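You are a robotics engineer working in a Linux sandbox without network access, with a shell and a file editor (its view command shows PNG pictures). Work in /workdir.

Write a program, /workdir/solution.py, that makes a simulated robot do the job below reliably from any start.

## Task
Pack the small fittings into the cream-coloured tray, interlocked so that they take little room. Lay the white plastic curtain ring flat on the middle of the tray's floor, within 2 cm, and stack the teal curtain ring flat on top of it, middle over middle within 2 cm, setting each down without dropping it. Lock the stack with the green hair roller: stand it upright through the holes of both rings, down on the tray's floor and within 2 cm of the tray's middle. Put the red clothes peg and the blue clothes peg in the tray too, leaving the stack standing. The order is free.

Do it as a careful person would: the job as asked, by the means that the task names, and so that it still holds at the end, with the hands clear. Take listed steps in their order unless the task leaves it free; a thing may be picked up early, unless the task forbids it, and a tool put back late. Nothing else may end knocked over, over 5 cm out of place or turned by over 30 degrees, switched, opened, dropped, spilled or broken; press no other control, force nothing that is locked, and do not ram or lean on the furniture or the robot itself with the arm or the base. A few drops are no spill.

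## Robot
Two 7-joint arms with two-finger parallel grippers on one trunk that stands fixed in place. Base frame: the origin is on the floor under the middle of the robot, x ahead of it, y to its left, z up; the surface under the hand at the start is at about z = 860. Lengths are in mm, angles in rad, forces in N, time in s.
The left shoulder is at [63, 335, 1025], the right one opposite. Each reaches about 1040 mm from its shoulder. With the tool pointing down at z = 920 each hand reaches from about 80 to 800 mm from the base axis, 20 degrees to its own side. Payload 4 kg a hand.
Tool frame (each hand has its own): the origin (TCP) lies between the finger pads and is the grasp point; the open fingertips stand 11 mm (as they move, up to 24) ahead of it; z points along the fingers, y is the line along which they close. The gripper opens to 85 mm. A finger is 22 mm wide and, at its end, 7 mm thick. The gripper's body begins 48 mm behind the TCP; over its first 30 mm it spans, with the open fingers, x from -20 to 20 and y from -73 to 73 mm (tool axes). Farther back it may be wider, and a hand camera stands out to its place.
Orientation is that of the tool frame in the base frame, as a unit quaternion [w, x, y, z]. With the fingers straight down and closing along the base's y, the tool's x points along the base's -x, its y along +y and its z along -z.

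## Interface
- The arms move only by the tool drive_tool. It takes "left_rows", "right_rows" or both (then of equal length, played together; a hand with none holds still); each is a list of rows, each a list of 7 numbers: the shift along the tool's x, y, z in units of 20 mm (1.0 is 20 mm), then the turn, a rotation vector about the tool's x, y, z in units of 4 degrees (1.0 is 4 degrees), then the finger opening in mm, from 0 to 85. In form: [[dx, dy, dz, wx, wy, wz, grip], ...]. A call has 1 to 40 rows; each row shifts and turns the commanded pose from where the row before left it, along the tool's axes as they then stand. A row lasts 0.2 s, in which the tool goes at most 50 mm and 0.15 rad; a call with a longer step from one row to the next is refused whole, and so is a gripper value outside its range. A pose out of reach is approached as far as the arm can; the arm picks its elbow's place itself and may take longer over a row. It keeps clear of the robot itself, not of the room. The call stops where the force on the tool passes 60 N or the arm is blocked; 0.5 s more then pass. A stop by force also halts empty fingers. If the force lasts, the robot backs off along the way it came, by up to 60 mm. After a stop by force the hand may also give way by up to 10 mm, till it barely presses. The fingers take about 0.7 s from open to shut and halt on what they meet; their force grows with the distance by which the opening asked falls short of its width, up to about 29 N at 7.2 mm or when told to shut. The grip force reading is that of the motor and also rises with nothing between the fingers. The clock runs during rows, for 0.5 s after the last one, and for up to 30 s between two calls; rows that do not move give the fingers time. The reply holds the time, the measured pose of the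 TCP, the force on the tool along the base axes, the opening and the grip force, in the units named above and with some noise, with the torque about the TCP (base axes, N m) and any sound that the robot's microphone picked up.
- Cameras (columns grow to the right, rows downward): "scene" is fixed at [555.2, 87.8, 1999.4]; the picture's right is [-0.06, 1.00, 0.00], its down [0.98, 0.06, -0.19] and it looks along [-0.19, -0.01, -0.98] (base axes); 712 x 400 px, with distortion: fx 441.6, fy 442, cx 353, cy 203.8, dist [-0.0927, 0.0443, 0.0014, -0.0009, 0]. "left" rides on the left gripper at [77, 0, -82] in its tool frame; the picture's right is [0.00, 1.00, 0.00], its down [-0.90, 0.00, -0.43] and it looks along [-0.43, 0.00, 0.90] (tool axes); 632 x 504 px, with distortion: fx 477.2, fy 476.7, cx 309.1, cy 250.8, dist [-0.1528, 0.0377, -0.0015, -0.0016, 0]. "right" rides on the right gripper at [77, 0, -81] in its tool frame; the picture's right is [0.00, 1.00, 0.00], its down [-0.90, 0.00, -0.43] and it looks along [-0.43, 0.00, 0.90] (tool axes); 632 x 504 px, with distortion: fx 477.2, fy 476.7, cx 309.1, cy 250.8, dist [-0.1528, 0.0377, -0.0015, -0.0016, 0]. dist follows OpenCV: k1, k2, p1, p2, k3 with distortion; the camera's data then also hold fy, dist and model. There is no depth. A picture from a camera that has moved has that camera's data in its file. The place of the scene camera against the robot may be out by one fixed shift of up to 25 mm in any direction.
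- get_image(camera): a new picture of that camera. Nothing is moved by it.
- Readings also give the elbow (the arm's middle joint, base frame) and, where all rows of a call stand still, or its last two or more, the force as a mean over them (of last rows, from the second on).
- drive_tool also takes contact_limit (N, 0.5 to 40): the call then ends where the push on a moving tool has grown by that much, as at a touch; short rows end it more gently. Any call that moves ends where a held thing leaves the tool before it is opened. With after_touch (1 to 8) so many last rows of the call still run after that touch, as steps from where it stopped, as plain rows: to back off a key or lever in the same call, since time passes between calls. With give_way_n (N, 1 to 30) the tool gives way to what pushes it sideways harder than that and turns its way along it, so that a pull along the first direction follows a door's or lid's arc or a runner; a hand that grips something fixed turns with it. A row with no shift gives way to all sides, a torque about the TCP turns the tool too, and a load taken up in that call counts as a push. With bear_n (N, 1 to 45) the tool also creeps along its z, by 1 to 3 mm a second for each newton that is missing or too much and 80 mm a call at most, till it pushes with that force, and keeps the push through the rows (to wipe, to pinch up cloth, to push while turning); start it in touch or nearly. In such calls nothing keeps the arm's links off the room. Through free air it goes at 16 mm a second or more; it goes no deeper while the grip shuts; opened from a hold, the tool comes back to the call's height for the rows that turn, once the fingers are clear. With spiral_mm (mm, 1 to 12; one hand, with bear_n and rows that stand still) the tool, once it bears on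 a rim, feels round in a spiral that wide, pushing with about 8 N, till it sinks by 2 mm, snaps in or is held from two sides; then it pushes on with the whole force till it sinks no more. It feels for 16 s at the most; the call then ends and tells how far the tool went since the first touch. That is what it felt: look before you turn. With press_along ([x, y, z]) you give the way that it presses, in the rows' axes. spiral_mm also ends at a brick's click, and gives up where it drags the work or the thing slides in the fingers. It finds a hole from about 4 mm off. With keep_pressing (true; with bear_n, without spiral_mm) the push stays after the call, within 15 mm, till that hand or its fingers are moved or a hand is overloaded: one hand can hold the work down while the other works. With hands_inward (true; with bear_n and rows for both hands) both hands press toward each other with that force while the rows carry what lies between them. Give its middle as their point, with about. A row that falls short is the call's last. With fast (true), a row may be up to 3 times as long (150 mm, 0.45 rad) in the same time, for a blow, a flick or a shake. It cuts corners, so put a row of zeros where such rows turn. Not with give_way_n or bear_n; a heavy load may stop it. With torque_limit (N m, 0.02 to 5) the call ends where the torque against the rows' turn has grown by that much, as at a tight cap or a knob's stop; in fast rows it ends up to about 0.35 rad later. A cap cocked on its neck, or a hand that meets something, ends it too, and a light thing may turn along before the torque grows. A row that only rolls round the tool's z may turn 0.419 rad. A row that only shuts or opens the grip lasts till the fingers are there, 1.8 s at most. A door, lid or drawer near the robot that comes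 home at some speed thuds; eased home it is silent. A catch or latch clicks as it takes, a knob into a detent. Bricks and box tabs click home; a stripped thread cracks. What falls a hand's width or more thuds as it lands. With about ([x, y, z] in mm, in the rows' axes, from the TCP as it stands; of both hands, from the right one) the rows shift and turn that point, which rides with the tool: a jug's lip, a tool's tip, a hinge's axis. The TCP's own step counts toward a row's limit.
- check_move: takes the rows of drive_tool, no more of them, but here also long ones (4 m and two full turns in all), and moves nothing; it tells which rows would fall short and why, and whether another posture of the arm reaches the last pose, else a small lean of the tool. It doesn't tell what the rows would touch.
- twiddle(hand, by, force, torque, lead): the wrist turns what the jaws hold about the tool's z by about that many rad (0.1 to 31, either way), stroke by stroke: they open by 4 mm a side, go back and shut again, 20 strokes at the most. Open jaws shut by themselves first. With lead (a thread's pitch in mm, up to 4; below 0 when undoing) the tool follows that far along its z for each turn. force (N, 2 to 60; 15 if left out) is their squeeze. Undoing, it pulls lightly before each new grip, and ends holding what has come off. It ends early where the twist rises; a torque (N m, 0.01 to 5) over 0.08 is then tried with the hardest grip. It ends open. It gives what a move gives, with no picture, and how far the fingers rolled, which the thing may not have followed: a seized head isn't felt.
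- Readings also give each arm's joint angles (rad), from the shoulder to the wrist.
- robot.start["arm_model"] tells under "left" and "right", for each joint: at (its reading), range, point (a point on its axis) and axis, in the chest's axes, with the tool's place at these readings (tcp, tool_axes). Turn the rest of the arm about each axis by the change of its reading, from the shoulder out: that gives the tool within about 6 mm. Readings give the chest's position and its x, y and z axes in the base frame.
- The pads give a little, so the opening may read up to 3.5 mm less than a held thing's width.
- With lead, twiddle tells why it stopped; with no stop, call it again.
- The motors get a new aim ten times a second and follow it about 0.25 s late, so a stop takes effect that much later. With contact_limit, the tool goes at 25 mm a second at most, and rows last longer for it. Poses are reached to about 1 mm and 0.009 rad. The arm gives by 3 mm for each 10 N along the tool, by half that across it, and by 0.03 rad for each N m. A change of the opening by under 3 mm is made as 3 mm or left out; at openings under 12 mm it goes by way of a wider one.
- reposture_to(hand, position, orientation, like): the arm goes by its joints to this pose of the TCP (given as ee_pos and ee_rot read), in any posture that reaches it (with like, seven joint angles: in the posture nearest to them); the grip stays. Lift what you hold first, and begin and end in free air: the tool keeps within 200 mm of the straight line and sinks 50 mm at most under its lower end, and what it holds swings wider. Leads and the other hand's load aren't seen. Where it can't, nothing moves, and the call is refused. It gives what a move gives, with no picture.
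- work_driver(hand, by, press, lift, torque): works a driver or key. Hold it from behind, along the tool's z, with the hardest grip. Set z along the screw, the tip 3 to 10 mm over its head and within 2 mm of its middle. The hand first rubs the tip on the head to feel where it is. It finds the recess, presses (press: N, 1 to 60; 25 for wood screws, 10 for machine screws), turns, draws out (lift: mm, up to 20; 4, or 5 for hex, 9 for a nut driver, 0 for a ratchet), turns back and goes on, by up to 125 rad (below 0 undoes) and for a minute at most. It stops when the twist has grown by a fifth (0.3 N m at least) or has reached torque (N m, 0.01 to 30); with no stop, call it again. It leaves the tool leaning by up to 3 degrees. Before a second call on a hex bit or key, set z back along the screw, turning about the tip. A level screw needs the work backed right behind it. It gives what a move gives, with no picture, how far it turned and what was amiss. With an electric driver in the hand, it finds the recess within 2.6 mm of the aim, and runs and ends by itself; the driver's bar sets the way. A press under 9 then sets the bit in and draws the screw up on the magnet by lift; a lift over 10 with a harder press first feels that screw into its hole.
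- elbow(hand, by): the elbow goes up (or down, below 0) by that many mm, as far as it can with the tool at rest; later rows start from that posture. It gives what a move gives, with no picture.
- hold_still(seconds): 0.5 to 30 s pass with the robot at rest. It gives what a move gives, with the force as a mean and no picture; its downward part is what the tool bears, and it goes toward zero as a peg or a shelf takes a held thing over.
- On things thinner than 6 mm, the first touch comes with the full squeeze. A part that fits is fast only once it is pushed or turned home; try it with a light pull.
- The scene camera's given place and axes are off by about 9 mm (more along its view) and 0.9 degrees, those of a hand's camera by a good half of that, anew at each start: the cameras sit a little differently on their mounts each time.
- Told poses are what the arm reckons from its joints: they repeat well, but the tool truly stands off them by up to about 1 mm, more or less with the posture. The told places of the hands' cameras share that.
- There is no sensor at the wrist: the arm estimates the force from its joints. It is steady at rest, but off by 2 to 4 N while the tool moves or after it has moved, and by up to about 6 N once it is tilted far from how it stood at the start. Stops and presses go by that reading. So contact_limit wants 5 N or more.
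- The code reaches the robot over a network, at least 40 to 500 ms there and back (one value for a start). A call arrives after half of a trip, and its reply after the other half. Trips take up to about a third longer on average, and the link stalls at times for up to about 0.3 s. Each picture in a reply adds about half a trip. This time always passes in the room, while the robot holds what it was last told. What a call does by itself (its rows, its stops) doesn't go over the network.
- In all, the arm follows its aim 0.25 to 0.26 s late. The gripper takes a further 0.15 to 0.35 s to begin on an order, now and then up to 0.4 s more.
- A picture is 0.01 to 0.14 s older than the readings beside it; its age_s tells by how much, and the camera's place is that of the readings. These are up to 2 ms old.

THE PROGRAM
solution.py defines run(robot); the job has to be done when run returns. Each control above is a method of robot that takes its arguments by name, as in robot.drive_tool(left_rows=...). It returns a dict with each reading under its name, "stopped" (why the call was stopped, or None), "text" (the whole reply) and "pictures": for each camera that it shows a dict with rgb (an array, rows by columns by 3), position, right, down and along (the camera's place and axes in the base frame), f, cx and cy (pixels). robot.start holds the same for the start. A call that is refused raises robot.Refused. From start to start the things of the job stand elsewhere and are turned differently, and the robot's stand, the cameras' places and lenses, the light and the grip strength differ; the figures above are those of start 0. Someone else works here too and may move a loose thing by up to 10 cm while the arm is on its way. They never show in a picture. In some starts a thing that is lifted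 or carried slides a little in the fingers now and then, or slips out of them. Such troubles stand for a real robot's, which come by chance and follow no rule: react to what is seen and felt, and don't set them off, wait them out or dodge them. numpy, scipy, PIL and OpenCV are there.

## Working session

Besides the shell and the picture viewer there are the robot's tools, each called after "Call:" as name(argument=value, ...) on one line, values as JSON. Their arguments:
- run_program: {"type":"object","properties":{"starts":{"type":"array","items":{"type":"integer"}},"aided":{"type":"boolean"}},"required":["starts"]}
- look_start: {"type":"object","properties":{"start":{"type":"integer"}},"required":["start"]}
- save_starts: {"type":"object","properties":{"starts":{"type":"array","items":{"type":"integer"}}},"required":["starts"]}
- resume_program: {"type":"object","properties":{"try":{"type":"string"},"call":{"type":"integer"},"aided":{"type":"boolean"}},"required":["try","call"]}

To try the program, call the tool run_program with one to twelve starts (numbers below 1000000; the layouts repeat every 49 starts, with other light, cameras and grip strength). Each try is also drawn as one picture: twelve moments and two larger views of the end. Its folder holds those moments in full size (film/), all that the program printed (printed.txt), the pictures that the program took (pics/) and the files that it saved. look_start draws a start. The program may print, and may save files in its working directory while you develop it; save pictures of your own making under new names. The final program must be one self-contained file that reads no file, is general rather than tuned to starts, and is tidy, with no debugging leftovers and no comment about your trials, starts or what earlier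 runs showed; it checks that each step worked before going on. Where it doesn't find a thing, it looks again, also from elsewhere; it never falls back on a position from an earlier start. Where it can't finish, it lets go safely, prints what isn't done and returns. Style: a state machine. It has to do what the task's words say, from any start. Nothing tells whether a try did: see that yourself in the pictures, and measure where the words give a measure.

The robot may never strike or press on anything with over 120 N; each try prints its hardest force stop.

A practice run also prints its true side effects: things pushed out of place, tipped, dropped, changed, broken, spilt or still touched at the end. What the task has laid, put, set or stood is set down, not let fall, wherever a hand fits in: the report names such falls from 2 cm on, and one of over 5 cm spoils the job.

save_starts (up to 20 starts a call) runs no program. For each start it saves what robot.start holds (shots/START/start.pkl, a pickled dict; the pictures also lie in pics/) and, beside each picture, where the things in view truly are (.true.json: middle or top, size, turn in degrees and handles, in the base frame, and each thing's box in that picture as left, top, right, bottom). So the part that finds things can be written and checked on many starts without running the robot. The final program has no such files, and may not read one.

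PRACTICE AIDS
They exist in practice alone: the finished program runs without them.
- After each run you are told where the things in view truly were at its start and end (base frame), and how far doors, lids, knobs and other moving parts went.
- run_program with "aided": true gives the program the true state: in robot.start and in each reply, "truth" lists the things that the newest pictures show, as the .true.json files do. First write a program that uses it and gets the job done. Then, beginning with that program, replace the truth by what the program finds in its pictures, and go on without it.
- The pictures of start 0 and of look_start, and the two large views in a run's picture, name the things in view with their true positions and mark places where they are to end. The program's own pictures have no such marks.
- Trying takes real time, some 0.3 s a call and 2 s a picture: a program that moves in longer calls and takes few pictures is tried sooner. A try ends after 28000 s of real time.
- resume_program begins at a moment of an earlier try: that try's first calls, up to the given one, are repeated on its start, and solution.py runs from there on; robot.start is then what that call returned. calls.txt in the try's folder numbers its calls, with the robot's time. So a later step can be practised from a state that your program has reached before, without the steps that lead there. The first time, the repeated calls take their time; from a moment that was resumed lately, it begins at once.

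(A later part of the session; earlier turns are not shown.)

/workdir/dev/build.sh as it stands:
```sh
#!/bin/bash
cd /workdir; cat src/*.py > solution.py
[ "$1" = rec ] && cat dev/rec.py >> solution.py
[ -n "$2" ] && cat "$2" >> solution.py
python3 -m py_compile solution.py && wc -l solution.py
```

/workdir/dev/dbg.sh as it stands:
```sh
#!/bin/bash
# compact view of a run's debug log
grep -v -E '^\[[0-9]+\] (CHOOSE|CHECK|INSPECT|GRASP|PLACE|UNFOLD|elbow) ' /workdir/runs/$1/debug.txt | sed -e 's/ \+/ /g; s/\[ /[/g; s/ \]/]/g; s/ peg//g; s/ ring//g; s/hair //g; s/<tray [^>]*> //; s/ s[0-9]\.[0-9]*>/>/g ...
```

Call:
run_program(starts=[30,31,32,33,34,35,36,37,38,39])

```text
start 30: the program ran to its end; ended at 698 s after 476 calls; force stops 0; side effects: none; picture: runs/022_start30/film.png
truly, at the start (base frame, mm): curtain ring middle [270.0, -570.0, 866.0], turned 180.0 degrees; sorting tray top [309.0, -88.0, 864.0], turned -89.0 degrees; curtain ring middle [397.0, 179.0, 866.0], turned -135.0 degrees; hair roller middle [300.0, 107.0, 891.0], turned 107.0 degrees; clothes peg middle [382.0, -606.0, 866.0], turned -37.0 degrees; sorting tray middle [309.0, -88.0, 882.0], turned -89.0 degrees; clothes peg middle [352.0, -266.0, 866.0], turned -168.0 degrees; peg jaw middle [389.0, -600.0, 866.0], turned to -0.0 degrees (shut 0.0, open 18.0); peg jaw middle [352.0, -274.0, 866.0], turned to -0.0 degrees (shut 0.0, open 18.0); rechargeable battery middle [630.0, -149.0, 885.0], turned -90.0 degrees; rechargeable battery middle [650.0, -117.0, 885.0], turned -90.0 degrees; bath sponge middle [580.0, -300.0, 876.0]; glass cloth middle [652.0, -532.0, 863.0], its own corners [[534.0, -426.0, 863.0], [544.0, -643.0, 863.0], [763.0, -634.0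, 863.0], [754.0, -417.0, 863.0]], 100% lying open; rechargeable battery middle [630.0, -213.0, 885.0], turned -90.0 degrees; rechargeable battery middle [650.0, -181.0, 885.0], turned -90.0 degrees; electric toothbrush middle [700.0, -180.0, 971.0], turned -90.0 degrees
truly, at the end (base frame, mm): curtain ring middle [307.0, -89.0, 870.0], turned -39.0 degrees; sorting tray top [309.0, -88.0, 864.0], turned -89.0 degrees; curtain ring middle [307.0, -89.0, 882.0], turned -160.0 degrees; hair roller middle [307.0, -89.0, 895.0], turned 81.0 degrees; sorting tray middle [309.0, -88.0, 882.0], turned -89.0 degrees; clothes peg middle [248.0, -87.0, 870.0], turned -88.0 degrees; teal gel nail stand middle [580.0, 400.0, 873.0], turned -90.0 degrees; peg jaw middle [256.0, -89.0, 870.0], turned to -0.0 degrees (shut 0.0, open 18.0); bath sponge middle [580.0, -300.0, 876.0]; nail polish bottle middle [610.0, 300.0, 896.0], turned -70.0 degrees
truly, parts that move: peg jaw turns from 0 (shut) to 18 (open) degrees: -0 at the start, -0 to -0 on the way, -0 at the end; peg jaw turns from 0 (shut) to 18 (open) degrees: -0 at the start, -0 to -0 on the way, -0 at the end; peg jaw turns from 0 (shut) to 18 (open) degrees: -0 at the start, -0 to -0 on the way, -0 at the end; wax warmer dial turns from 0 (shut) to 240 (open) degrees: 0 at the start, 0 to 0 on the way, 0 at the end; water flosser switch turns from 0 (shut) to 20 (open) degrees: -0 at the start, -0 to -0 on the way, -0 at the end; peg jaw turns from 0 (shut) to 18 (open) degrees: -0 at the start, -0 to -0 on the way, -0 at the end; peg jaw turns from 0 (shut) to 18 (open) degrees: -0 at the start, -0 to -0 on the way, -0 at the end; peg jaw turns from 0 (shut) to 18 (open) degrees: -0 at the start, -0 to -0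 on the way, -0 at the end
grasp, red peg: no grasp leaves room for the hand
grasp, red peg: the grip reads 0.0 mm
grasp, red peg: no grasp leaves room for the hand
grasp, red peg: no grasp leaves room for the hand
grasp, red peg: no grasp leaves room for the hand
grasp, red peg: no grasp leaves room for the hand
grasp, red peg: no grasp leaves room for the hand
grasp, red peg: no grasp leaves room for the hand
grasp, red peg: no grasp leaves room for the hand
grasp, red peg: no grasp leaves room for the hand
grasp, red peg: no grasp leaves room for the hand
grasp, red peg: no grasp leaves room for the hand
Not done: red peg

start 31: the program ran to its end; ended at 488 s after 320 calls; force stops 0; side effects: none; picture: runs/022_start31/film.png
truly, at the start (base frame, mm): curtain ring middle [319.0, -214.0, 866.0], turned 140.0 degrees; sorting tray top [420.0, 142.0, 864.0], turned -28.0 degrees; curtain ring middle [384.0, 446.0, 866.0], turned 52.0 degrees; hair roller middle [300.0, 418.0, 891.0], turned 47.0 degrees; clothes peg middle [503.0, -133.0, 866.0], turned -101.0 degrees; sorting tray middle [420.0, 142.0, 882.0], turned -28.0 degrees; clothes peg middle [455.0, -62.0, 866.0], turned -81.0 degrees; peg jaw middle [463.0, -63.0, 866.0], turned to -0.0 degrees (shut 0.0, open 18.0); peg jaw middle [510.0, -137.0, 866.0], turned to -0.0 degrees (shut 0.0, open 18.0); wax tin middle [620.0, 250.0, 895.0], turned -90.0 degrees; bath sponge middle [580.0, -250.0, 876.0]; nail polish bottle middle [610.0, 350.0, 896.0], turned -70.0 degrees; electric toothbrush middle [700.0, -130.0, 971.0], turned -90.0 degrees; rechargeable battery middle [630.0, 76.0, 885.0], turned -90.0 degrees; rechargeable battery middle [630.0, 140.0, 885.0],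 turned -90.0 degrees; rechargeable battery middle [650.0, 172.0, 885.0], turned -90.0 degrees
truly, at the end (base frame, mm): curtain ring middle [419.0, 145.0, 870.0], turned 160.0 degrees; sorting tray top [420.0, 142.0, 864.0], turned -28.0 degrees; curtain ring middle [419.0, 145.0, 882.0], turned -20.0 degrees; hair roller middle [419.0, 144.0, 895.0], turned -20.0 degrees; clothes peg middle [442.0, 190.0, 870.0], turned -28.0 degrees; sorting tray middle [420.0, 142.0, 882.0], turned -28.0 degrees; clothes peg middle [393.0, 89.0, 870.0], turned -29.0 degrees; peg jaw middle [448.0, 196.0, 870.0], turned to -0.0 degrees (shut 0.0, open 18.0); teal gel nail stand middle [580.0, 450.0, 873.0], turned -90.0 degrees; nail polish bottle middle [610.0, 350.0, 896.0], turned -70.0 degrees; peg jaw middle [399.0, 95.0, 870.0], turned to -0.0 degrees (shut 0.0, open 18.0); bath sponge middle [580.0, -250.0, 876.0]
truly, parts that move: peg jaw turns from 0 (shut) to 18 (open) degrees: -0 at the start, -0 to -0 on the way, -0 at the end; peg jaw turns from 0 (shut) to 18 (open) degrees: -0 at the start, -0 to -0 on the way, -0 at the end; peg jaw turns from 0 (shut) to 18 (open) degrees: -0 at the start, -0 to -0 on the way, -0 at the end; wax warmer dial turns from 0 (shut) to 240 (open) degrees: 0 at the start, 0 to 0 on the way, 0 at the end; water flosser switch turns from 0 (shut) to 20 (open) degrees: -0 at the start, -0 to -0 on the way, -0 at the end; battery charger switch turns from 0 (shut) to 20 (open) degrees: 0 at the start, 0 to 0 on the way, 0 at the end; peg jaw turns from 0 (shut) to 18 (open) degrees: -0 at the start, -0 to -0 on the way, -0 at the end; peg jaw turns from 0 (shut) to 18 (open) degrees: -0 at the start, -0 to -0 on the way, -0 at the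 end
grasp, red peg: the grip reads 0.0 mm
Done: the stack is locked and both pegs are in the tray.

start 32: the program ran to its end; ended at 572 s after 343 calls; force stops 0; side effects: none; picture: runs/022_start32/film.png
truly, at the start (base frame, mm): curtain ring middle [257.0, -234.0, 866.0], turned 43.0 degrees; sorting tray top [326.0, 26.0, 864.0], turned 75.0 degrees; curtain ring middle [448.0, 348.0, 866.0], turned 34.0 degrees; hair roller middle [452.0, 211.0, 891.0], turned -4.0 degrees; clothes peg middle [428.0, -266.0, 866.0], turned 135.0 degrees; sorting tray middle [326.0, 26.0, 882.0], turned 75.0 degrees; clothes peg middle [487.0, -145.0, 866.0], turned -32.0 degrees; peg jaw middle [421.0, -270.0, 866.0], turned to -0.0 degrees (shut 0.0, open 18.0); peg jaw middle [493.0, -139.0, 866.0], turned to -0.0 degrees (shut 0.0, open 18.0); bath sponge middle [530.0, -250.0, 876.0]; electric toothbrush middle [650.0, -130.0, 971.0], turned -90.0 degrees; rechargeable battery middle [580.0, 119.0, 885.0], turned -90.0 degrees; wax tin middle [570.0, 250.0, 895.0], turned -90.0 degrees; rechargeable battery middle [580.0, 55.0, 885.0], turned -90.0 degrees; rechargeable battery middle [600.0, 151.0, 885.0], turned -90.0 degrees; rechargeable battery middle [600.0, 87.0, 885.0], turned -90.0 degrees
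truly, at the end (base frame, mm): curtain ring middle [323.0, 27.0, 870.0], turned 121.0 degrees; sorting tray top [326.0, 26.0, 864.0], turned 75.0 degrees; curtain ring middle [323.0, 28.0, 882.0], turned 0.0 degrees; hair roller middle [323.0, 27.0, 895.0], turned -60.0 degrees; clothes peg middle [266.0, 44.0, 870.0], turned -105.0 degrees; sorting tray middle [326.0, 26.0, 882.0], turned 75.0 degrees; clothes peg middle [383.0, 12.0, 870.0], turned 74.0 degrees; teal gel nail stand middle [530.0, 450.0, 873.0], turned -90.0 degrees; nail polish bottle middle [560.0, 350.0, 896.0], turned -70.0 degrees; bath sponge middle [530.0, -250.0, 876.0]; wax tin middle [570.0, 250.0, 895.0], turned -90.0 degrees; glass cloth middle [602.0, -482.0, 863.0], its own corners [[484.0, -376.0, 863.0], [494.0, -593.0, 863.0], [713.0, -584.0, 863.0], [704.0, -367.0, 863.0]], 100% lying open
truly, parts that move: peg jaw turns from 0 (shut) to 18 (open) degrees: -0 at the start, -0 to -0 on the way, -0 at the end; peg jaw turns from 0 (shut) to 18 (open) degrees: -0 at the start, -0 to -0 on the way, -0 at the end; peg jaw turns from 0 (shut) to 18 (open) degrees: -0 at the start, -0 to -0 on the way, -0 at the end; wax warmer dial turns from 0 (shut) to 240 (open) degrees: 0 at the start, 0 to 0 on the way, 0 at the end; water flosser switch turns from 0 (shut) to 20 (open) degrees: -0 at the start, -0 to -0 on the way, -0 at the end; peg jaw turns from 0 (shut) to 18 (open) degrees: -0 at the start, -0 to -0 on the way, -0 at the end; battery charger switch turns from 0 (shut) to 20 (open) degrees: 0 at the start, 0 to 0 on the way, 0 at the end; peg jaw turns from 0 (shut) to 18 (open) degrees: -0 at the start, -0 to -0 on the way, -0 at the end
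grasp, red peg: the grip reads 0.0 mm
Done: the stack is locked and both pegs are in the tray.

start 33: the program ran to its end; ended at 460 s after 273 calls; force stops 0; side effects: none; picture: runs/022_start33/film.png
truly, at the start (base frame, mm): curtain ring middle [472.0, -306.0, 866.0], turned -74.0 degrees; sorting tray top [346.0, 39.0, 864.0], turned -170.0 degrees; curtain ring middle [497.0, 302.0, 866.0], turned -165.0 degrees; hair roller middle [293.0, 338.0, 891.0], turned 55.0 degrees; clothes peg middle [308.0, -214.0, 866.0], turned 105.0 degrees; sorting tray middle [346.0, 39.0, 882.0], turned -170.0 degrees; clothes peg middle [372.0, -204.0, 866.0], turned -74.0 degrees; peg jaw middle [380.0, -204.0, 866.0], turned to -0.0 degrees (shut 0.0, open 18.0); peg jaw middle [300.0, -214.0, 866.0], turned to -0.0 degrees (shut 0.0, open 18.0); bath sponge middle [580.0, -250.0, 876.0]; wax tin middle [620.0, 250.0, 895.0], turned -90.0 degrees; rechargeable battery middle [630.0, -92.0, 885.0], turned -90.0 degrees; electric toothbrush middle [700.0, -130.0, 971.0], turned -90.0 degrees; nail polish bottle middle [610.0, 350.0, 896.0], turned -70.0 degrees; rechargeable battery middle [630.0, -28.0, 885.0], turned -90.0 degrees; rechargeable battery middle [650.0, -60.0, 885.0], turned -90.0 degrees
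truly, at the end (base frame, mm): curtain ring middle [343.0, 40.0, 870.0], turned -40.0 degrees; sorting tray top [346.0, 38.0, 864.0], turned -170.0 degrees; curtain ring middle [343.0, 40.0, 882.0], turned 140.0 degrees; hair roller middle [343.0, 40.0, 895.0], turned 19.0 degrees; clothes peg middle [332.0, 99.0, 870.0], turned -169.0 degrees; sorting tray middle [346.0, 38.0, 882.0], turned -170.0 degrees; clothes peg middle [352.0, -21.0, 870.0], turned 10.0 degrees; teal gel nail stand middle [580.0, 450.0, 873.0], turned -90.0 degrees; peg jaw middle [332.0, 91.0, 870.0], turned to -0.0 degrees (shut 0.0, open 18.0); nail polish bottle middle [610.0, 350.0, 896.0], turned -70.0 degrees; bath sponge middle [580.0, -250.0, 876.0]
truly, parts that move: peg jaw turns from 0 (shut) to 18 (open) degrees: -0 at the start, -0 to -0 on the way, -0 at the end; peg jaw turns from 0 (shut) to 18 (open) degrees: -0 at the start, -0 to -0 on the way, -0 at the end; wax warmer dial turns from 0 (shut) to 240 (open) degrees: 0 at the start, 0 to 0 on the way, 0 at the end; water flosser switch turns from 0 (shut) to 20 (open) degrees: -0 at the start, -0 to -0 on the way, -0 at the end; peg jaw turns from 0 (shut) to 18 (open) degrees: -0 at the start, -0 to -0 on the way, -0 at the end; peg jaw turns from 0 (shut) to 18 (open) degrees: -0 at the start, -0 to -0 on the way, -0 at the end; peg jaw turns from 0 (shut) to 18 (open) degrees: -0 at the start, -0 to -0 on the way, -0 at the end; peg jaw turns from 0 (shut) to 18 (open) degrees: -0 at the start, -0 to -0 on the way, -0 at the end
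Done: the stack is locked and both pegs are in the tray.

start 34: the program ran to its end; ended at 425 s after 278 calls; force stops 0; side effects: none; picture: runs/022_start34/film.png
truly, at the start (base frame, mm): curtain ring middle [472.0, -79.0, 866.0], turned -90.0 degrees; sorting tray top [286.0, 10.0, 864.0], turned 41.0 degrees; curtain ring middle [484.0, 168.0, 866.0], turned 5.0 degrees; hair roller middle [497.0, 324.0, 891.0], turned -118.0 degrees; clothes peg middle [312.0, -220.0, 866.0], turned 120.0 degrees; sorting tray middle [286.0, 10.0, 882.0], turned 41.0 degrees; clothes peg middle [217.0, -178.0, 866.0], turned 115.0 degrees; wax tin middle [570.0, 250.0, 895.0], turned -90.0 degrees; electric toothbrush middle [650.0, -130.0, 971.0], turned -90.0 degrees; rechargeable battery middle [561.0, 120.0, 885.0], turned -90.0 degrees; bath sponge middle [530.0, -250.0, 876.0]; rechargeable battery middle [541.0, 88.0, 885.0], turned -90.0 degrees; peg jaw middle [304.0, -222.0, 866.0], turned to -0.0 degrees (shut 0.0, open 18.0); nail polish bottle middle [560.0, 350.0, 896.0], turned -70.0 degrees; rechargeable battery middle [541.0, 24.0, 885.0], turned -90.0 degrees; rechargeable battery middle [561.0, 56.0, 885.0], turned -90.0 degrees
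truly, at the end (base frame, mm): curtain ring middle [284.0, 14.0, 870.0], turned -20.0 degrees; sorting tray top [286.0, 10.0, 864.0], turned 41.0 degrees; curtain ring middle [284.0, 15.0, 882.0], turned -21.0 degrees; hair roller middle [283.0, 14.0, 895.0], turned 160.0 degrees; clothes peg middle [325.0, -34.0, 870.0], turned 42.0 degrees; sorting tray middle [286.0, 10.0, 882.0], turned 41.0 degrees; clothes peg middle [251.0, 50.0, 870.0], turned 42.0 degrees; teal gel nail stand middle [530.0, 450.0, 873.0], turned -90.0 degrees; nail polish bottle middle [560.0, 350.0, 896.0], turned -70.0 degrees; bath sponge middle [530.0, -250.0, 876.0]; wax tin middle [570.0, 250.0, 895.0], turned -90.0 degrees; red gel nail stand middle [580.0, 550.0, 873.0], turned -90.0 degrees; glass cloth middle [602.0, -482.0, 863.0], its own corners [[484.0, -376.0, 863.0], [494.0, -593.0, 863.0], [713.0, -584.0, 863.0], [704.0, -367.0, 863.0]], 100% lying open; nail polish bottle middle [620.0, 370.0, 896.0], turned -90.0 degrees; peg jaw middle [247.0, 57.0, 870.0], turned to -0.0 degrees (shut 0.0, open 18.0)
truly, parts that move: peg jaw turns from 0 (shut) to 18 (open) degrees: -0 at the start, -0 to -0 on the way, -0 at the end; peg jaw turns from 0 (shut) to 18 (open) degrees: -0 at the start, -0 to -0 on the way, -0 at the end; peg jaw turns from 0 (shut) to 18 (open) degrees: -0 at the start, -0 to -0 on the way, -0 at the end; wax warmer dial turns from 0 (shut) to 240 (open) degrees: 0 at the start, 0 to 0 on the way, 0 at the end; water flosser switch turns from 0 (shut) to 20 (open) degrees: -0 at the start, -0 to -0 on the way, -0 at the end; peg jaw turns from 0 (shut) to 18 (open) degrees: -0 at the start, -0 to -0 on the way, -0 at the end; peg jaw turns from 0 (shut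) to 18 (open) degrees: -0 at the start, -0 to -0 on the way, -0 at the end; peg jaw turns from 0 (shut) to 18 (open) degrees: -0 at the start, -0 to -0 on the way, -0 at the end
Done: the stack is locked and both pegs are in the tray.

start 35: the program ran to its end; ended at 468 s after 266 calls; force stops 0; side effects: none; picture: runs/022_start35/film.png
truly, at the start (base frame, mm): curtain ring middle [613.0, -158.0, 866.0], turned -29.0 degrees; sorting tray top [383.0, 38.0, 864.0], turned 93.0 degrees; curtain ring middle [476.0, 550.0, 866.0], turned 19.0 degrees; hair roller middle [433.0, 415.0, 891.0], turned -164.0 degrees; clothes peg middle [362.0, -173.0, 866.0], turned -110.0 degrees; sorting tray middle [383.0, 38.0, 882.0], turned 93.0 degrees; clothes peg middle [468.0, -292.0, 866.0], turned 90.0 degrees; wax tin middle [620.0, 250.0, 895.0], turned -90.0 degrees; peg jaw middle [460.0, -290.0, 866.0], turned to -0.0 degrees (shut 0.0, open 18.0); nail polish bottle middle [610.0, 350.0, 896.0], turned -70.0 degrees; rechargeable battery middle [630.0, 129.0, 885.0], turned -90.0 degrees; rechargeable battery middle [650.0, 161.0, 885.0], turned -90.0 degrees; glass cloth middle [652.0, -482.0, 863.0], its own corners [[534.0, -376.0, 863.0], [544.0, -593.0, 863.0], [763.0, -584.0, 863.0], [754.0, -367.0, 863.0]], 100% lying open; teal gel nail stand middle [580.0, 450.0, 873.0], turned -90.0 degrees; rechargeable battery middle [650.0, 97.0, 885.0], turned -90.0 degrees; nail polish bottle middle [670.0, 370.0, 896.0], turned -90.0 degrees
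truly, at the end (base frame, mm): curtain ring middle [381.0, 41.0, 870.0], turned 40.0 degrees; sorting tray top [383.0, 38.0, 864.0], turned 93.0 degrees; curtain ring middle [381.0, 41.0, 882.0], turned -80.0 degrees; hair roller middle [381.0, 40.0, 895.0], turned 160.0 degrees; clothes peg middle [433.0, 43.0, 870.0], turned -87.0 degrees; sorting tray middle [383.0, 38.0, 882.0], turned 93.0 degrees; clothes peg middle [329.0, 37.0, 870.0], turned 93.0 degrees; teal gel nail stand middle [580.0, 450.0, 873.0], turned -90.0 degrees; nail polish bottle middle [610.0, 350.0, 896.0], turned -70.0 degrees; bath sponge middle [580.0, -250.0, 876.0]
truly, parts that move: peg jaw turns from 0 (shut) to 18 (open) degrees: -0 at the start, -0 to -0 on the way, -0 at the end; peg jaw turns from 0 (shut) to 18 (open) degrees: -0 at the start, -0 to -0 on the way, -0 at the end; peg jaw turns from 0 (shut) to 18 (open) degrees: -0 at the start, -0 to -0 on the way, -0 at the end; wax warmer dial turns from 0 (shut) to 240 (open) degrees: 0 at the start, 0 to 0 on the way, 0 at the end; water flosser switch turns from 0 (shut) to 20 (open) degrees: -0 at the start, -0 to -0 on the way, -0 at the end; peg jaw turns from 0 (shut) to 18 (open) degrees: -0 at the start, -0 to -0 on the way, -0 at the end; peg jaw turns from 0 (shut) to 18 (open) degrees: -0 at the start, -0 to -0 on the way, -0 at the end; peg jaw turns from 0 (shut) to 18 (open) degrees: -0 at the start, -0 to -0 on the way, -0 at the end
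Done: the stack is locked and both pegs are in the tray.

start 36: the program ran to its end; ended at 471 s after 253 calls; force stops 0; side effects: none; picture: runs/022_start36/film.png
truly, at the start (base frame, mm): curtain ring middle [453.0, -294.0, 866.0], turned -84.0 degrees; sorting tray top [382.0, 83.0, 864.0], turned -12.0 degrees; curtain ring middle [334.0, 379.0, 866.0], turned 14.0 degrees; hair roller middle [502.0, 382.0, 891.0], turned 7.0 degrees; clothes peg middle [458.0, -149.0, 866.0], turned 49.0 degrees; sorting tray middle [382.0, 83.0, 882.0], turned -12.0 degrees; clothes peg middle [380.0, -107.0, 866.0], turned 0.0 degrees; peg jaw middle [382.0, -99.0, 866.0], turned to -0.0 degrees (shut 0.0, open 18.0); peg jaw middle [453.0, -142.0, 866.0], turned to -0.0 degrees (shut 0.0, open 18.0); rechargeable battery middle [545.0, 138.0, 885.0], turned -90.0 degrees; rechargeable battery middle [565.0, 170.0, 885.0], turned -90.0 degrees; rechargeable battery middle [565.0, 106.0, 885.0], turned -90.0 degrees; rechargeable battery middle [545.0, 74.0, 885.0], turned -90.0 degrees; wax tin middle [620.0, 300.0, 895.0], turned -90.0 degrees; bath sponge middle [580.0, -200.0, 876.0]; nail polish bottle middle [610.0, 400.0, 896.0], turned -70.0 degrees
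truly, at the end (base frame, mm): curtain ring middle [382.0, 85.0, 870.0], turned -20.0 degrees; sorting tray top [382.0, 83.0, 864.0], turned -12.0 degrees; curtain ring middle [382.0, 85.0, 882.0], turned -20.0 degrees; hair roller middle [382.0, 84.0, 895.0], turned -20.0 degrees; clothes peg middle [369.0, 25.0, 870.0], turned -13.0 degrees; sorting tray middle [382.0, 83.0, 882.0], turned -12.0 degrees; clothes peg middle [393.0, 134.0, 870.0], turned -13.0 degrees; peg jaw middle [397.0, 141.0, 870.0], turned to -0.0 degrees (shut 0.0, open 18.0); teal gel nail stand middle [580.0, 500.0, 873.0], turned -90.0 degrees; nail polish bottle middle [610.0, 400.0, 896.0], turned -70.0 degrees; wax tin middle [620.0, 300.0, 895.0], turned -90.0 degrees
truly, parts that move: peg jaw turns from 0 (shut) to 18 (open) degrees: -0 at the start, -0 to -0 on the way, -0 at the end; peg jaw turns from 0 (shut) to 18 (open) degrees: -0 at the start, -0 to -0 on the way, -0 at the end; wax warmer dial turns from 0 (shut) to 240 (open) degrees: 0 at the start, 0 to 0 on the way, 0 at the end; water flosser switch turns from 0 (shut) to 20 (open) degrees: -0 at the start, -0 to -0 on the way, -0 at the end; battery charger switch turns from 0 (shut) to 20 (open) degrees: 0 at the start, 0 to 0 on the way, 0 at the end; peg jaw turns from 0 (shut) to 18 (open) degrees: -0 at the start, -0 to -0 on the way, -0 at the end; peg jaw turns from 0 (shut) to 18 (open) degrees: -0 at the start, -0 to -0 on the way, -0 at the end; peg jaw turns from 0 (shut) to 18 (open) degrees: -0 at the start, -0 to -0 on the way, -0 at the end
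Done: the stack is locked and both pegs are in the tray.

start 37: the program ran to its end; ended at 443 s after 254 calls; force stops 0; side effects: none; picture: runs/022_start37/film.png
truly, at the start (base frame, mm): curtain ring middle [650.0, 32.0, 866.0], turned 109.0 degrees; sorting tray top [456.0, 205.0, 864.0], turned -167.0 degrees; curtain ring middle [297.0, 229.0, 866.0], turned 84.0 degrees; hair roller middle [525.0, 440.0, 891.0], turned 103.0 degrees; clothes peg middle [452.0, -5.0, 866.0], turned -165.0 degrees; sorting tray middle [456.0, 205.0, 882.0], turned -167.0 degrees; clothes peg middle [351.0, -189.0, 866.0], turned 17.0 degrees; wax tin middle [620.0, 300.0, 895.0], turned -90.0 degrees; nail polish bottle middle [610.0, 400.0, 896.0], turned -70.0 degrees; teal gel nail stand middle [580.0, 500.0, 873.0], turned -90.0 degrees; rechargeable battery middle [630.0, 198.0, 885.0], turned -90.0 degrees; rechargeable battery middle [650.0, 230.0, 885.0], turned -90.0 degrees; nail polish bottle middle [670.0, 420.0, 896.0], turned -90.0 degrees; rechargeable battery middle [650.0, 166.0, 885.0], turned -90.0 degrees; wax warmer dial middle [723.0, 290.0, 903.0], turned to 0.0 degrees (shut 0.0, open 240.0); rechargeable battery middle [630.0, 134.0, 885.0], turned -90.0 degrees
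truly, at the end (base frame, mm): curtain ring middle [460.0, 203.0, 870.0], turned 120.0 degrees; sorting tray top [456.0, 205.0, 864.0], turned -167.0 degrees; curtain ring middle [460.0, 203.0, 882.0], turned 120.0 degrees; hair roller middle [460.0, 203.0, 895.0], turned 61.0 degrees; clothes peg middle [469.0, 155.0, 870.0], turned -166.0 degrees; sorting tray middle [456.0, 205.0, 882.0], turned -167.0 degrees; clothes peg middle [446.0, 256.0, 870.0], turned 12.0 degrees; peg jaw middle [447.0, 264.0, 870.0], turned to -0.0 degrees (shut 0.0, open 18.0); teal gel nail stand middle [580.0, 500.0, 873.0], turned -90.0 degrees; nail polish bottle middle [610.0, 400.0, 896.0], turned -70.0 degrees; peg jaw middle [469.0, 147.0, 870.0], turned to -0.0 degrees (shut 0.0, open 18.0); wax tin middle [620.0, 300.0, 895.0], turned -90.0 degrees
truly, parts that move: wax warmer dial turns from 0 (shut) to 240 (open) degrees: 0 at the start, 0 to 0 on the way, 0 at the end; peg jaw turns from 0 (shut) to 18 (open) degrees: -0 at the start, -0 to -0 on the way, -0 at the end; peg jaw turns from 0 (shut) to 18 (open) degrees: -0 at the start, -0 to -0 on the way, -0 at the end; peg jaw turns from 0 (shut) to 18 (open) degrees: -0 at the start, -0 to -0 on the way, -0 at the end; water flosser switch turns from 0 (shut) to 20 (open) degrees: -0 at the start, -0 to -0 on the way, -0 at the end; battery charger switch turns from 0 (shut) to 20 (open) degrees: 0 at the start, 0 to 0 on the way, 0 at the end; peg jaw turns from 0 (shut) to 18 (open) degrees: -0 at the start, -0 to -0 on the way, -0 at the end; peg jaw turns from 0 (shut) to 18 (open) degrees: -0 at the start, -0 to -0 on the way, -0 at the end
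Done: the stack is locked and both pegs are in the tray.

start 38: the program ran to its end; ended at 471 s after 284 calls; force stops 0; side effects: none; picture: runs/022_start38/film.png
truly, at the start (base frame, mm): curtain ring middle [301.0, -211.0, 866.0], turned -2.0 degrees; sorting tray top [434.0, 98.0, 864.0], turned 67.0 degrees; curtain ring middle [348.0, 388.0, 866.0], turned 151.0 degrees; hair roller middle [280.0, 353.0, 891.0], turned -16.0 degrees; clothes peg middle [546.0, -296.0, 866.0], turned -6.0 degrees; sorting tray middle [434.0, 98.0, 882.0], turned 67.0 degrees; clothes peg middle [422.0, -276.0, 866.0], turned 131.0 degrees; wax tin middle [620.0, 300.0, 895.0], turned -90.0 degrees; peg jaw middle [415.0, -280.0, 866.0], turned to -0.0 degrees (shut 0.0, open 18.0); nail polish bottle middle [610.0, 400.0, 896.0], turned -70.0 degrees; rechargeable battery middle [630.0, 98.0, 885.0], turned -90.0 degrees; rechargeable battery middle [650.0, 130.0, 885.0], turned -90.0 degrees; bath sponge middle [580.0, -200.0, 876.0]; rechargeable battery middle [650.0, 66.0, 885.0], turned -90.0 degrees; peg jaw middle [548.0, -288.0, 866.0], turned to -0.0 degrees (shut 0.0, open 18.0); rechargeable battery middle [630.0, 34.0, 885.0], turned -90.0 degrees
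truly, at the end (base frame, mm): curtain ring middle [437.0, 98.0, 870.0], turned 60.0 degrees; sorting tray top [434.0, 98.0, 864.0], turned 67.0 degrees; curtain ring middle [437.0, 98.0, 882.0], turned 120.0 degrees; hair roller middle [437.0, 98.0, 895.0], turned -59.0 degrees; clothes peg middle [387.0, 119.0, 870.0], turned 65.0 degrees; sorting tray middle [434.0, 98.0, 882.0], turned 67.0 degrees; clothes peg middle [490.0, 74.0, 870.0], turned 68.0 degrees; peg jaw middle [381.0, 124.0, 870.0], turned to -0.0 degrees (shut 0.0, open 18.0); teal gel nail stand middle [580.0, 500.0, 873.0], turned -90.0 degrees; nail polish bottle middle [610.0, 400.0, 896.0], turned -70.0 degrees; wax tin middle [620.0, 300.0, 895.0], turned -90.0 degrees
truly, parts that move: peg jaw turns from 0 (shut) to 18 (open) degrees: -0 at the start, -0 to -0 on the way, -0 at the end; peg jaw turns from 0 (shut) to 18 (open) degrees: -0 at the start, -0 to -0 on the way, -0 at the end; wax warmer dial turns from 0 (shut) to 240 (open) degrees: 0 at the start, 0 to 0 on the way, 0 at the end; peg jaw turns from 0 (shut) to 18 (open) degrees: -0 at the start, -0 to -0 on the way, -0 at the end; battery charger switch turns from 0 (shut) to 20 (open) degrees: 0 at the start, 0 to 0 on the way, 0 at the end; water flosser switch turns from 0 (shut) to 20 (open) degrees: -0 at the start, -0 to -0 on the way, -0 at the end; peg jaw turns from 0 (shut) to 18 (open) degrees: -0 at the start, -0 to -0 on the way, -0 at the end; peg jaw turns from 0 (shut) to 18 (open) degrees: -0 at the start, -0 to -0 on the way, -0 at the end
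Done: the stack is locked and both pegs are in the tray.

start 39: the program ran to its end; ended at 535 s after 303 calls; force stops 0; side effects: none; picture: runs/022_start39/film.png
truly, at the start (base frame, mm): curtain ring middle [708.0, -306.0, 866.0], turned -87.0 degrees; sorting tray top [410.0, 74.0, 864.0], turned 97.0 degrees; curtain ring middle [423.0, 359.0, 866.0], turned -30.0 degrees; hair roller middle [518.0, 351.0, 891.0], turned -87.0 degrees; clothes peg middle [439.0, -510.0, 866.0], turned -15.0 degrees; sorting tray middle [410.0, 74.0, 882.0], turned 97.0 degrees; clothes peg middle [439.0, -93.0, 866.0], turned -49.0 degrees; peg jaw middle [446.0, -89.0, 866.0], turned to -0.0 degrees (shut 0.0, open 18.0); bath sponge middle [630.0, -250.0, 876.0]; wax tin middle [670.0, 250.0, 895.0], turned -90.0 degrees; rechargeable battery middle [680.0, 36.0, 885.0], turned -90.0 degrees; rechargeable battery middle [700.0, 68.0, 885.0], turned -90.0 degrees; rechargeable battery middle [680.0, -28.0, 885.0], turned -90.0 degrees; rechargeable battery middle [700.0, 4.0, 885.0], turned -90.0 degrees; electric toothbrush middle [750.0, -130.0, 971.0], turned -90.0 degrees; nail polish bottle middle [660.0, 350.0, 896.0], turned -70.0 degrees
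truly, at the end (base frame, mm): curtain ring middle [412.0, 75.0, 870.0], turned -40.0 degrees; sorting tray top [410.0, 74.0, 864.0], turned 97.0 degrees; curtain ring middle [412.0, 75.0, 882.0], turned -100.0 degrees; hair roller middle [411.0, 75.0, 895.0], turned -100.0 degrees; clothes peg middle [358.0, 70.0, 870.0], turned 96.0 degrees; sorting tray middle [410.0, 74.0, 882.0], turned 97.0 degrees; clothes peg middle [461.0, 83.0, 870.0], turned -83.0 degrees; peg jaw middle [349.0, 72.0, 870.0], turned to -0.0 degrees (shut 0.0, open 18.0); teal gel nail stand middle [630.0, 450.0, 873.0], turned -90.0 degrees
truly, parts that move: peg jaw turns from 0 (shut) to 18 (open) degrees: -0 at the start, -0 to -0 on the way, -0 at the end; peg jaw turns from 0 (shut) to 18 (open) degrees: -0 at the start, -0 to -0 on the way, -0 at the end; peg jaw turns from 0 (shut) to 18 (open) degrees: -0 at the start, -0 to -0 on the way, -0 at the end; wax warmer dial turns from 0 (shut) to 240 (open) degrees: 0 at the start, 0 to 0 on the way, 0 at the end; water flosser switch turns from 0 (shut) to 20 (open) degrees: -0 at the start, -0 to -0 on the way, -0 at the end; peg jaw turns from 0 (shut) to 18 (open) degrees: -0 at the start, -0 to -0 on the way, -0 at the end; peg jaw turns from 0 (shut) to 18 (open) degrees: -0 at the start, -0 to -0 on the way, -0 at the end; peg jaw turns from 0 (shut) to 18 (open) degrees: -0 at the start, -0 to -0 on the way, -0 at the end
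grasp, red peg: the grip reads 0.0 mm
Done: the stack is locked and both pegs are in the tray.
```

```bash
cd /workdir; dev/build.sh rec; ls runs/022_start30/pics | wc -l; sed -n 1,75p runs/022_start30/calls.txt | cut -c1-110 | tail -45
```

```text
1821 solution.py
254
31 55.5 s get_image
32 58.6 s drive_tool
33 58.7 s get_image
34 60.0 s reposture_to
35 62.6 s drive_tool
36 62.7 s get_image
37 63.5 s drive_tool
38 68.7 s drive_tool
39 69.9 s drive_tool
40 80.8 s drive_tool
41 84.4 s drive_tool
42 86.1 s reposture_to
43 86.9 s drive_tool
44 87.0 s get_image
45 87.9 s drive_tool
46 88.0 s get_image
47 89.0 s drive_tool
48 89.1 s get_image
49 92.0 s drive_tool
50 94.2 s reposture_to
51 98.4 s drive_tool
52 99.9 s drive_tool
53 100.0 s get_image
54 100.9 s drive_tool
55 101.0 s get_image
56 102.0 s drive_tool
57 102.1 s get_image
58 104.3 s drive_tool
59 106.6 s reposture_to
60 109.9 s drive_tool
61 110.7 s drive_tool
62 110.8 s get_image
63 111.7 s drive_tool
64 111.8 s get_image
65 112.8 s drive_tool
66 112.9 s get_image
67 116.0 s drive_tool
68 118.6 s reposture_to
69 122.0 s drive_tool
70 122.8 s drive_tool
71 122.9 s get_image
72 123.7 s drive_tool
73 123.8 s get_image
74 124.8 s drive_tool
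75 125.0 s get_image
```

View /workdir/runs/022_start30/film.png

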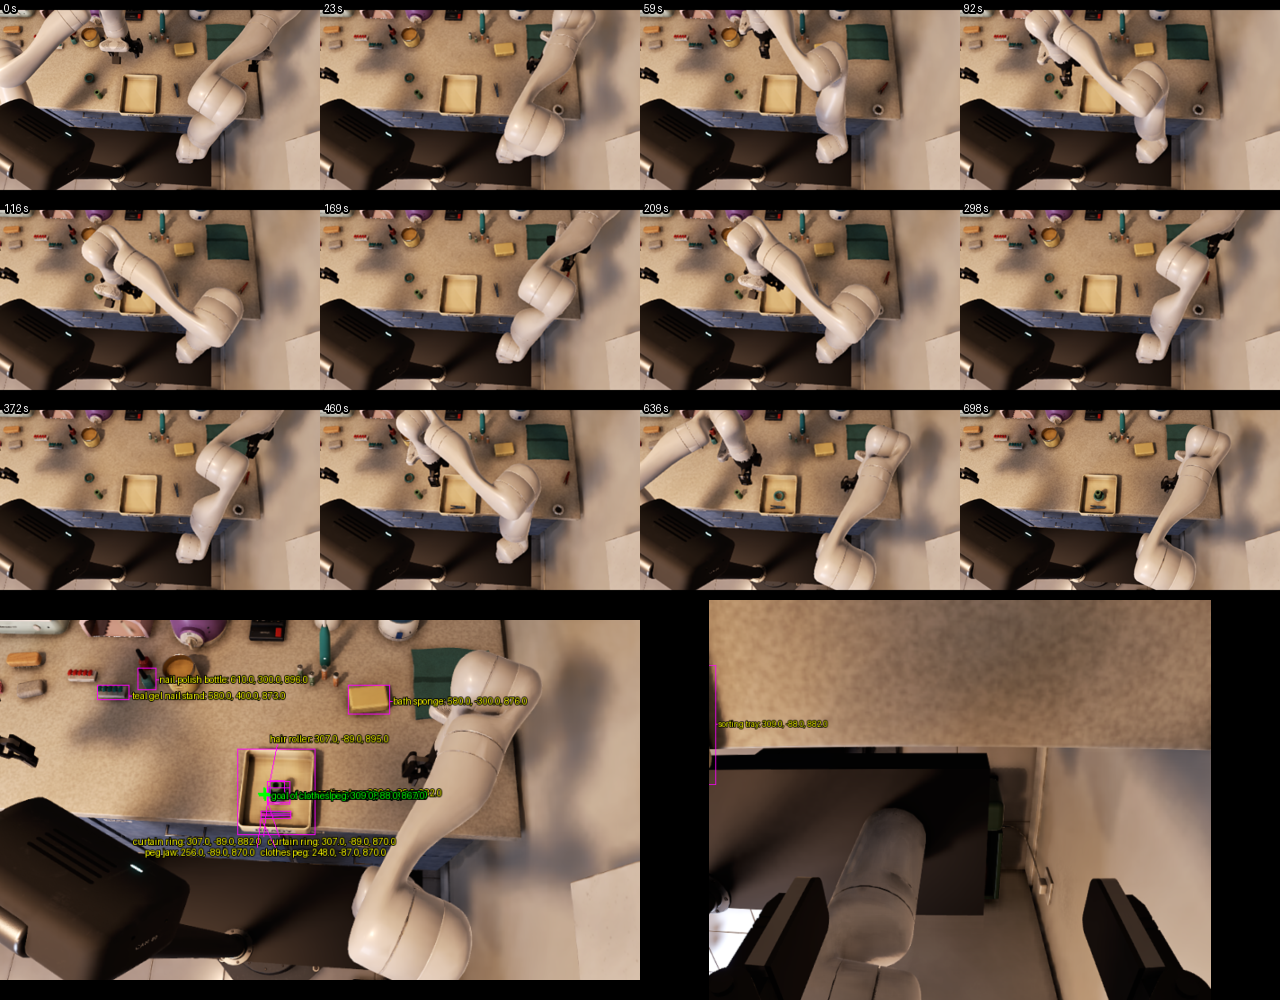

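Call:
run_program(starts=[30], aided=true)

```text
start 30: the program ran to its end; ended at 502 s after 317 calls; force stops 0; side effects: none; picture: runs/023_start30/film.png
truly, at the start (base frame, mm): curtain ring middle [270.0, -570.0, 866.0], turned 180.0 degrees; sorting tray top [309.0, -88.0, 864.0], turned -89.0 degrees; curtain ring middle [397.0, 179.0, 866.0], turned -135.0 degrees; hair roller middle [300.0, 107.0, 891.0], turned 107.0 degrees; clothes peg middle [382.0, -606.0, 866.0], turned -37.0 degrees; sorting tray middle [309.0, -88.0, 882.0], turned -89.0 degrees; clothes peg middle [352.0, -266.0, 866.0], turned -168.0 degrees; peg jaw middle [389.0, -600.0, 866.0], turned to -0.0 degrees (shut 0.0, open 18.0); peg jaw middle [352.0, -274.0, 866.0], turned to -0.0 degrees (shut 0.0, open 18.0); rechargeable battery middle [630.0, -149.0, 885.0], turned -90.0 degrees; rechargeable battery middle [650.0, -117.0, 885.0], turned -90.0 degrees; bath sponge middle [580.0, -300.0, 876.0]; glass cloth middle [652.0, -532.0, 863.0], its own corners [[534.0, -426.0, 863.0], [544.0, -643.0, 863.0], [763.0, -634.0, 863.0], [754.0, -417.0, 863.0]], 100% lying open; rechargeable battery middle [630.0, -213.0, 885.0], turned -90.0 degrees; rechargeable battery middle [650.0, -181.0, 885.0], turned -90.0 degrees; electric toothbrush middle [700.0, -180.0, 971.0], turned -90.0 degrees
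truly, at the end (base frame, mm): curtain ring middle [307.0, -88.0, 870.0], turned -41.0 degrees; sorting tray top [309.0, -88.0, 864.0], turned -89.0 degrees; curtain ring middle [306.0, -87.0, 882.0], turned -161.0 degrees; hair roller middle [307.0, -88.0, 895.0], turned 78.0 degrees; clothes peg middle [369.0, -86.0, 870.0], turned 90.0 degrees; sorting tray middle [309.0, -88.0, 882.0], turned -89.0 degrees; clothes peg middle [248.0, -87.0, 870.0], turned -88.0 degrees; teal gel nail stand middle [580.0, 400.0, 873.0], turned -90.0 degrees; peg jaw middle [257.0, -88.0, 870.0], turned to -0.0 degrees (shut 0.0, open 18.0); bath sponge middle [580.0, -300.0, 876.0]; peg jaw middle [361.0, -84.0, 870.0], turned to -0.0 degrees (shut 0.0, open 18.0); nail polish bottle middle [610.0, 300.0, 896.0], turned -70.0 degrees
truly, parts that move: peg jaw turns from 0 (shut) to 18 (open) degrees: -0 at the start, -0 to -0 on the way, -0 at the end; peg jaw turns from 0 (shut) to 18 (open) degrees: -0 at the start, -0 to -0 on the way, -0 at the end; peg jaw turns from 0 (shut) to 18 (open) degrees: -0 at the start, -0 to -0 on the way, -0 at the end; wax warmer dial turns from 0 (shut) to 240 (open) degrees: 0 at the start, 0 to 0 on the way, 0 at the end; water flosser switch turns from 0 (shut) to 20 (open) degrees: -0 at the start, -0 to -0 on the way, -0 at the end; peg jaw turns from 0 (shut) to 18 (open) degrees: -0 at the start, -0 to -0 on the way, -0 at the end; peg jaw turns from 0 (shut) to 18 (open) degrees: -0 at the start, -0 to -0 on the way, -0 at the end; peg jaw turns from 0 (shut) to 18 (open) degrees: -0 at the start, -0 to -0 on the way, -0 at the end
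grasp, red peg: the grip reads 0.0 mm
Done: the stack is locked and both pegs are in the tray.
```

```bash
cd /workdir; touch runs/023_start30/AIDED; ls; ls src dev runs | head -150; dev/dbg.sh 023_start30 220 | head -120
```

```text
__pycache__
dev
pics
runs
shots
solution.py
src
start0
view
dev:
base.py
build.sh
cam.py
collect.py
crops.py
data.py
dbg.sh
drop.py
fake.py
final.sh
final_v1.py
held.py
held2.py
idtest.py
ik.py
lg.py
lib.py
mont.py
mounts.pkl
pegfeat.py
pegset.py
py
rec.py
rel.py
replay.py
sets.py
shots.py
summ.py
t.py
verdict.py
white.py

runs:
003_start0
004_start0
005_start0
006_start0
007_start0
008_start12
008_start6
009_start12
010_start12
010_start15
010_start18
010_start23
010_start25
010_start8
011_start0
011_start25
012_start0
012_start12
012_start25
012_start6
013_start1
013_start16
013_start2
013_start3
013_start4
013_start6
014_start3
015_start13
015_start22
015_start4
015_start7
016_start10
016_start11
016_start14
016_start17
016_start19
016_start20
016_start5
016_start9
017_start10
017_start21
017_start24
017_start26
017_start27
017_start28
018_start21
018_start24
018_start26
018_start27
019_start100
019_start110
019_start53
019_start56
019_start69
019_start71
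019_start76
019_start78
020_start49
020_start50
020_start52
020_start54
020_start55
020_start57
020_start58
020_start59
020_start60
020_start62
020_start63
020_start64
021_start65
021_start66
021_start67
021_start68
021_start70
021_start72
021_start73
021_start74
021_start75
021_start77
022_start30
022_start31
022_start32
022_start33
022_start34
022_start35
022_start36
022_start37
022_start38
022_start39
023_start30

src:
10_head.py
20_arm.py
30_view.py
40_find.py
50_scene.py
60_hand.py
70_job.py
[11] SURVEY None
[25] mount [-2.5 1.5 -5.2 0.3 0. 0.1 0. 0.3 -0.3 -0.1 0. 0.1 0.1 -0.1
 0.1 -0.1] 899
[39] mount [0.8 -4.3 -4.8 -0.5 -0.5 -0.2 0. -0.2 -0.1 0.1 0.1 0.1 0.1 0.1
 -0.1 -0.1] 848
[39] wall -690.00 <red [386.9 -603.4 867.] y322> <blue [350.9 -270.3 867.] y-168> <white [267.9 -570.2 866.] y0> <roller [298.9 106.5 891.] y0> <teal [396.9 180.5 866.] y0>
[48] tray 
[62] grasp <red [385.9 -602.7 867.] y338> ([400.2 -602. 891.9] y158 p0 r14) o30 room-2
[66] width 0.00
[68] trouble the grip reads 0.0 mm
[68] RECOVER red
[77] tray 
[108] grasp <red [383. -607.3 867.] y348> ([384.5 -607.6 889.6] y168 p28 r0) o30 room4
[112] width 12.20
[113] placing <red [365.6 -86.1 870.] y91> ([365.5 -84.1 892.7] y-89 p28 r0) o22 room-3
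[122] set down 0.80 12.20
[132] tray <red [366.3 -85.6 870.] y90> 
[142] grasp <blue [352.7 -270.6 867.] y-168> ([340. -273.4 887.3] y-168 p0 r0) o30 room43
[146] width 11.90
[147] placing <blue [253.2 -87.9 870.] y271> ([253.4 -100. 891.4] y-89 p0 r0) o22 room5
[155] set down 0.90 11.90
[165] tray <red [366.3 -85.5 870.] y90> <blue [252.8 -87.9 870.] y272> 
[176] grasp <white [270.6 -571. 866.] y180> ([270.6 -571. 883.3] y180 p0 r0) o64 room25
[180] width 46.90
[181] placing <white [309.2 -86.8 870.] y320> ([309.2 -86.8 887.3] y-40 p0 r0) o56 room14
[190] set down 0.10 46.90
[200] tray <red [366.2 -85.2 870.] y90> <blue [254.5 -87.3 870.] y272> <white [309.9 -86.9 870.] y319> 
[214] grasp <teal [396. 178.6 866.] y225> ([396. 178.6 883.3] y105 p0 r0) o64 room33
[218] width 46.90
[219] placing <teal [309.9 -86.9 882.] y559> ([309.9 -87.3 899.2] y79 p0 r0) o56 room12
[226] aim [-2.8 -1.2 0.] 0.92
[231] set down 0.20 46.90
[241] tray <red [363.9 -85.5 870.] y90> <blue [251.3 -85.2 870.] y272> <white [307.2 -88.1 870.] y320> <teal [305.4 -88.2 882.] y200> 
[241] SQUARE roller
[245] pinch 46.90 [0.1 -0.1 -0.1] 3.43
[251] pinch 46.90 [0.4 0.3 -0.1] 11.74
[257] pinch 46.90 [0.4 -0.1 -0.8] 17.08
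[268] tray <red [363.9 -86.6 870.] y89> <blue [250.3 -88.4 870.] y271> <white [306.3 -88.1 870.] y200> <teal [305.3 -87.3 882.] y199> 
[278] grasp <roller [299.3 106.3 891.] y-6> ([299.3 106.3 923.9] y-126 p0 r0) o42 room21
[282] width 24.50
[283] INSERT roller
[283] placing <roller [305.3 -87.3 895.] y319> ([305.3 -87.3 928.6] y-161 p0 r0) o33 room46
[289] aim [0.1 -0.7 0.] 0.08
[289] held 0.83 [0.6 -0.1 -0.7]
[292] aim [0.3 -0.4 0.] -0.25
[292] held 0.89 [0.2 -0.1 -0.4]
[298] try [0. 0.] [0.3 -0.8 24.5]
[303] try [-0.2 0.4] [-0.5 0.5 0.5]
[313] tray <red [363.8 -86.4 870.] y89> <blue [250.2 -88.3 870.] y271> <white [306.3 -88.1 870.] y200> <roller [305.3 -87.8 895.] y325> <teal [304.8 -87.5 882.] y198> 
[313] FINISH roller
```

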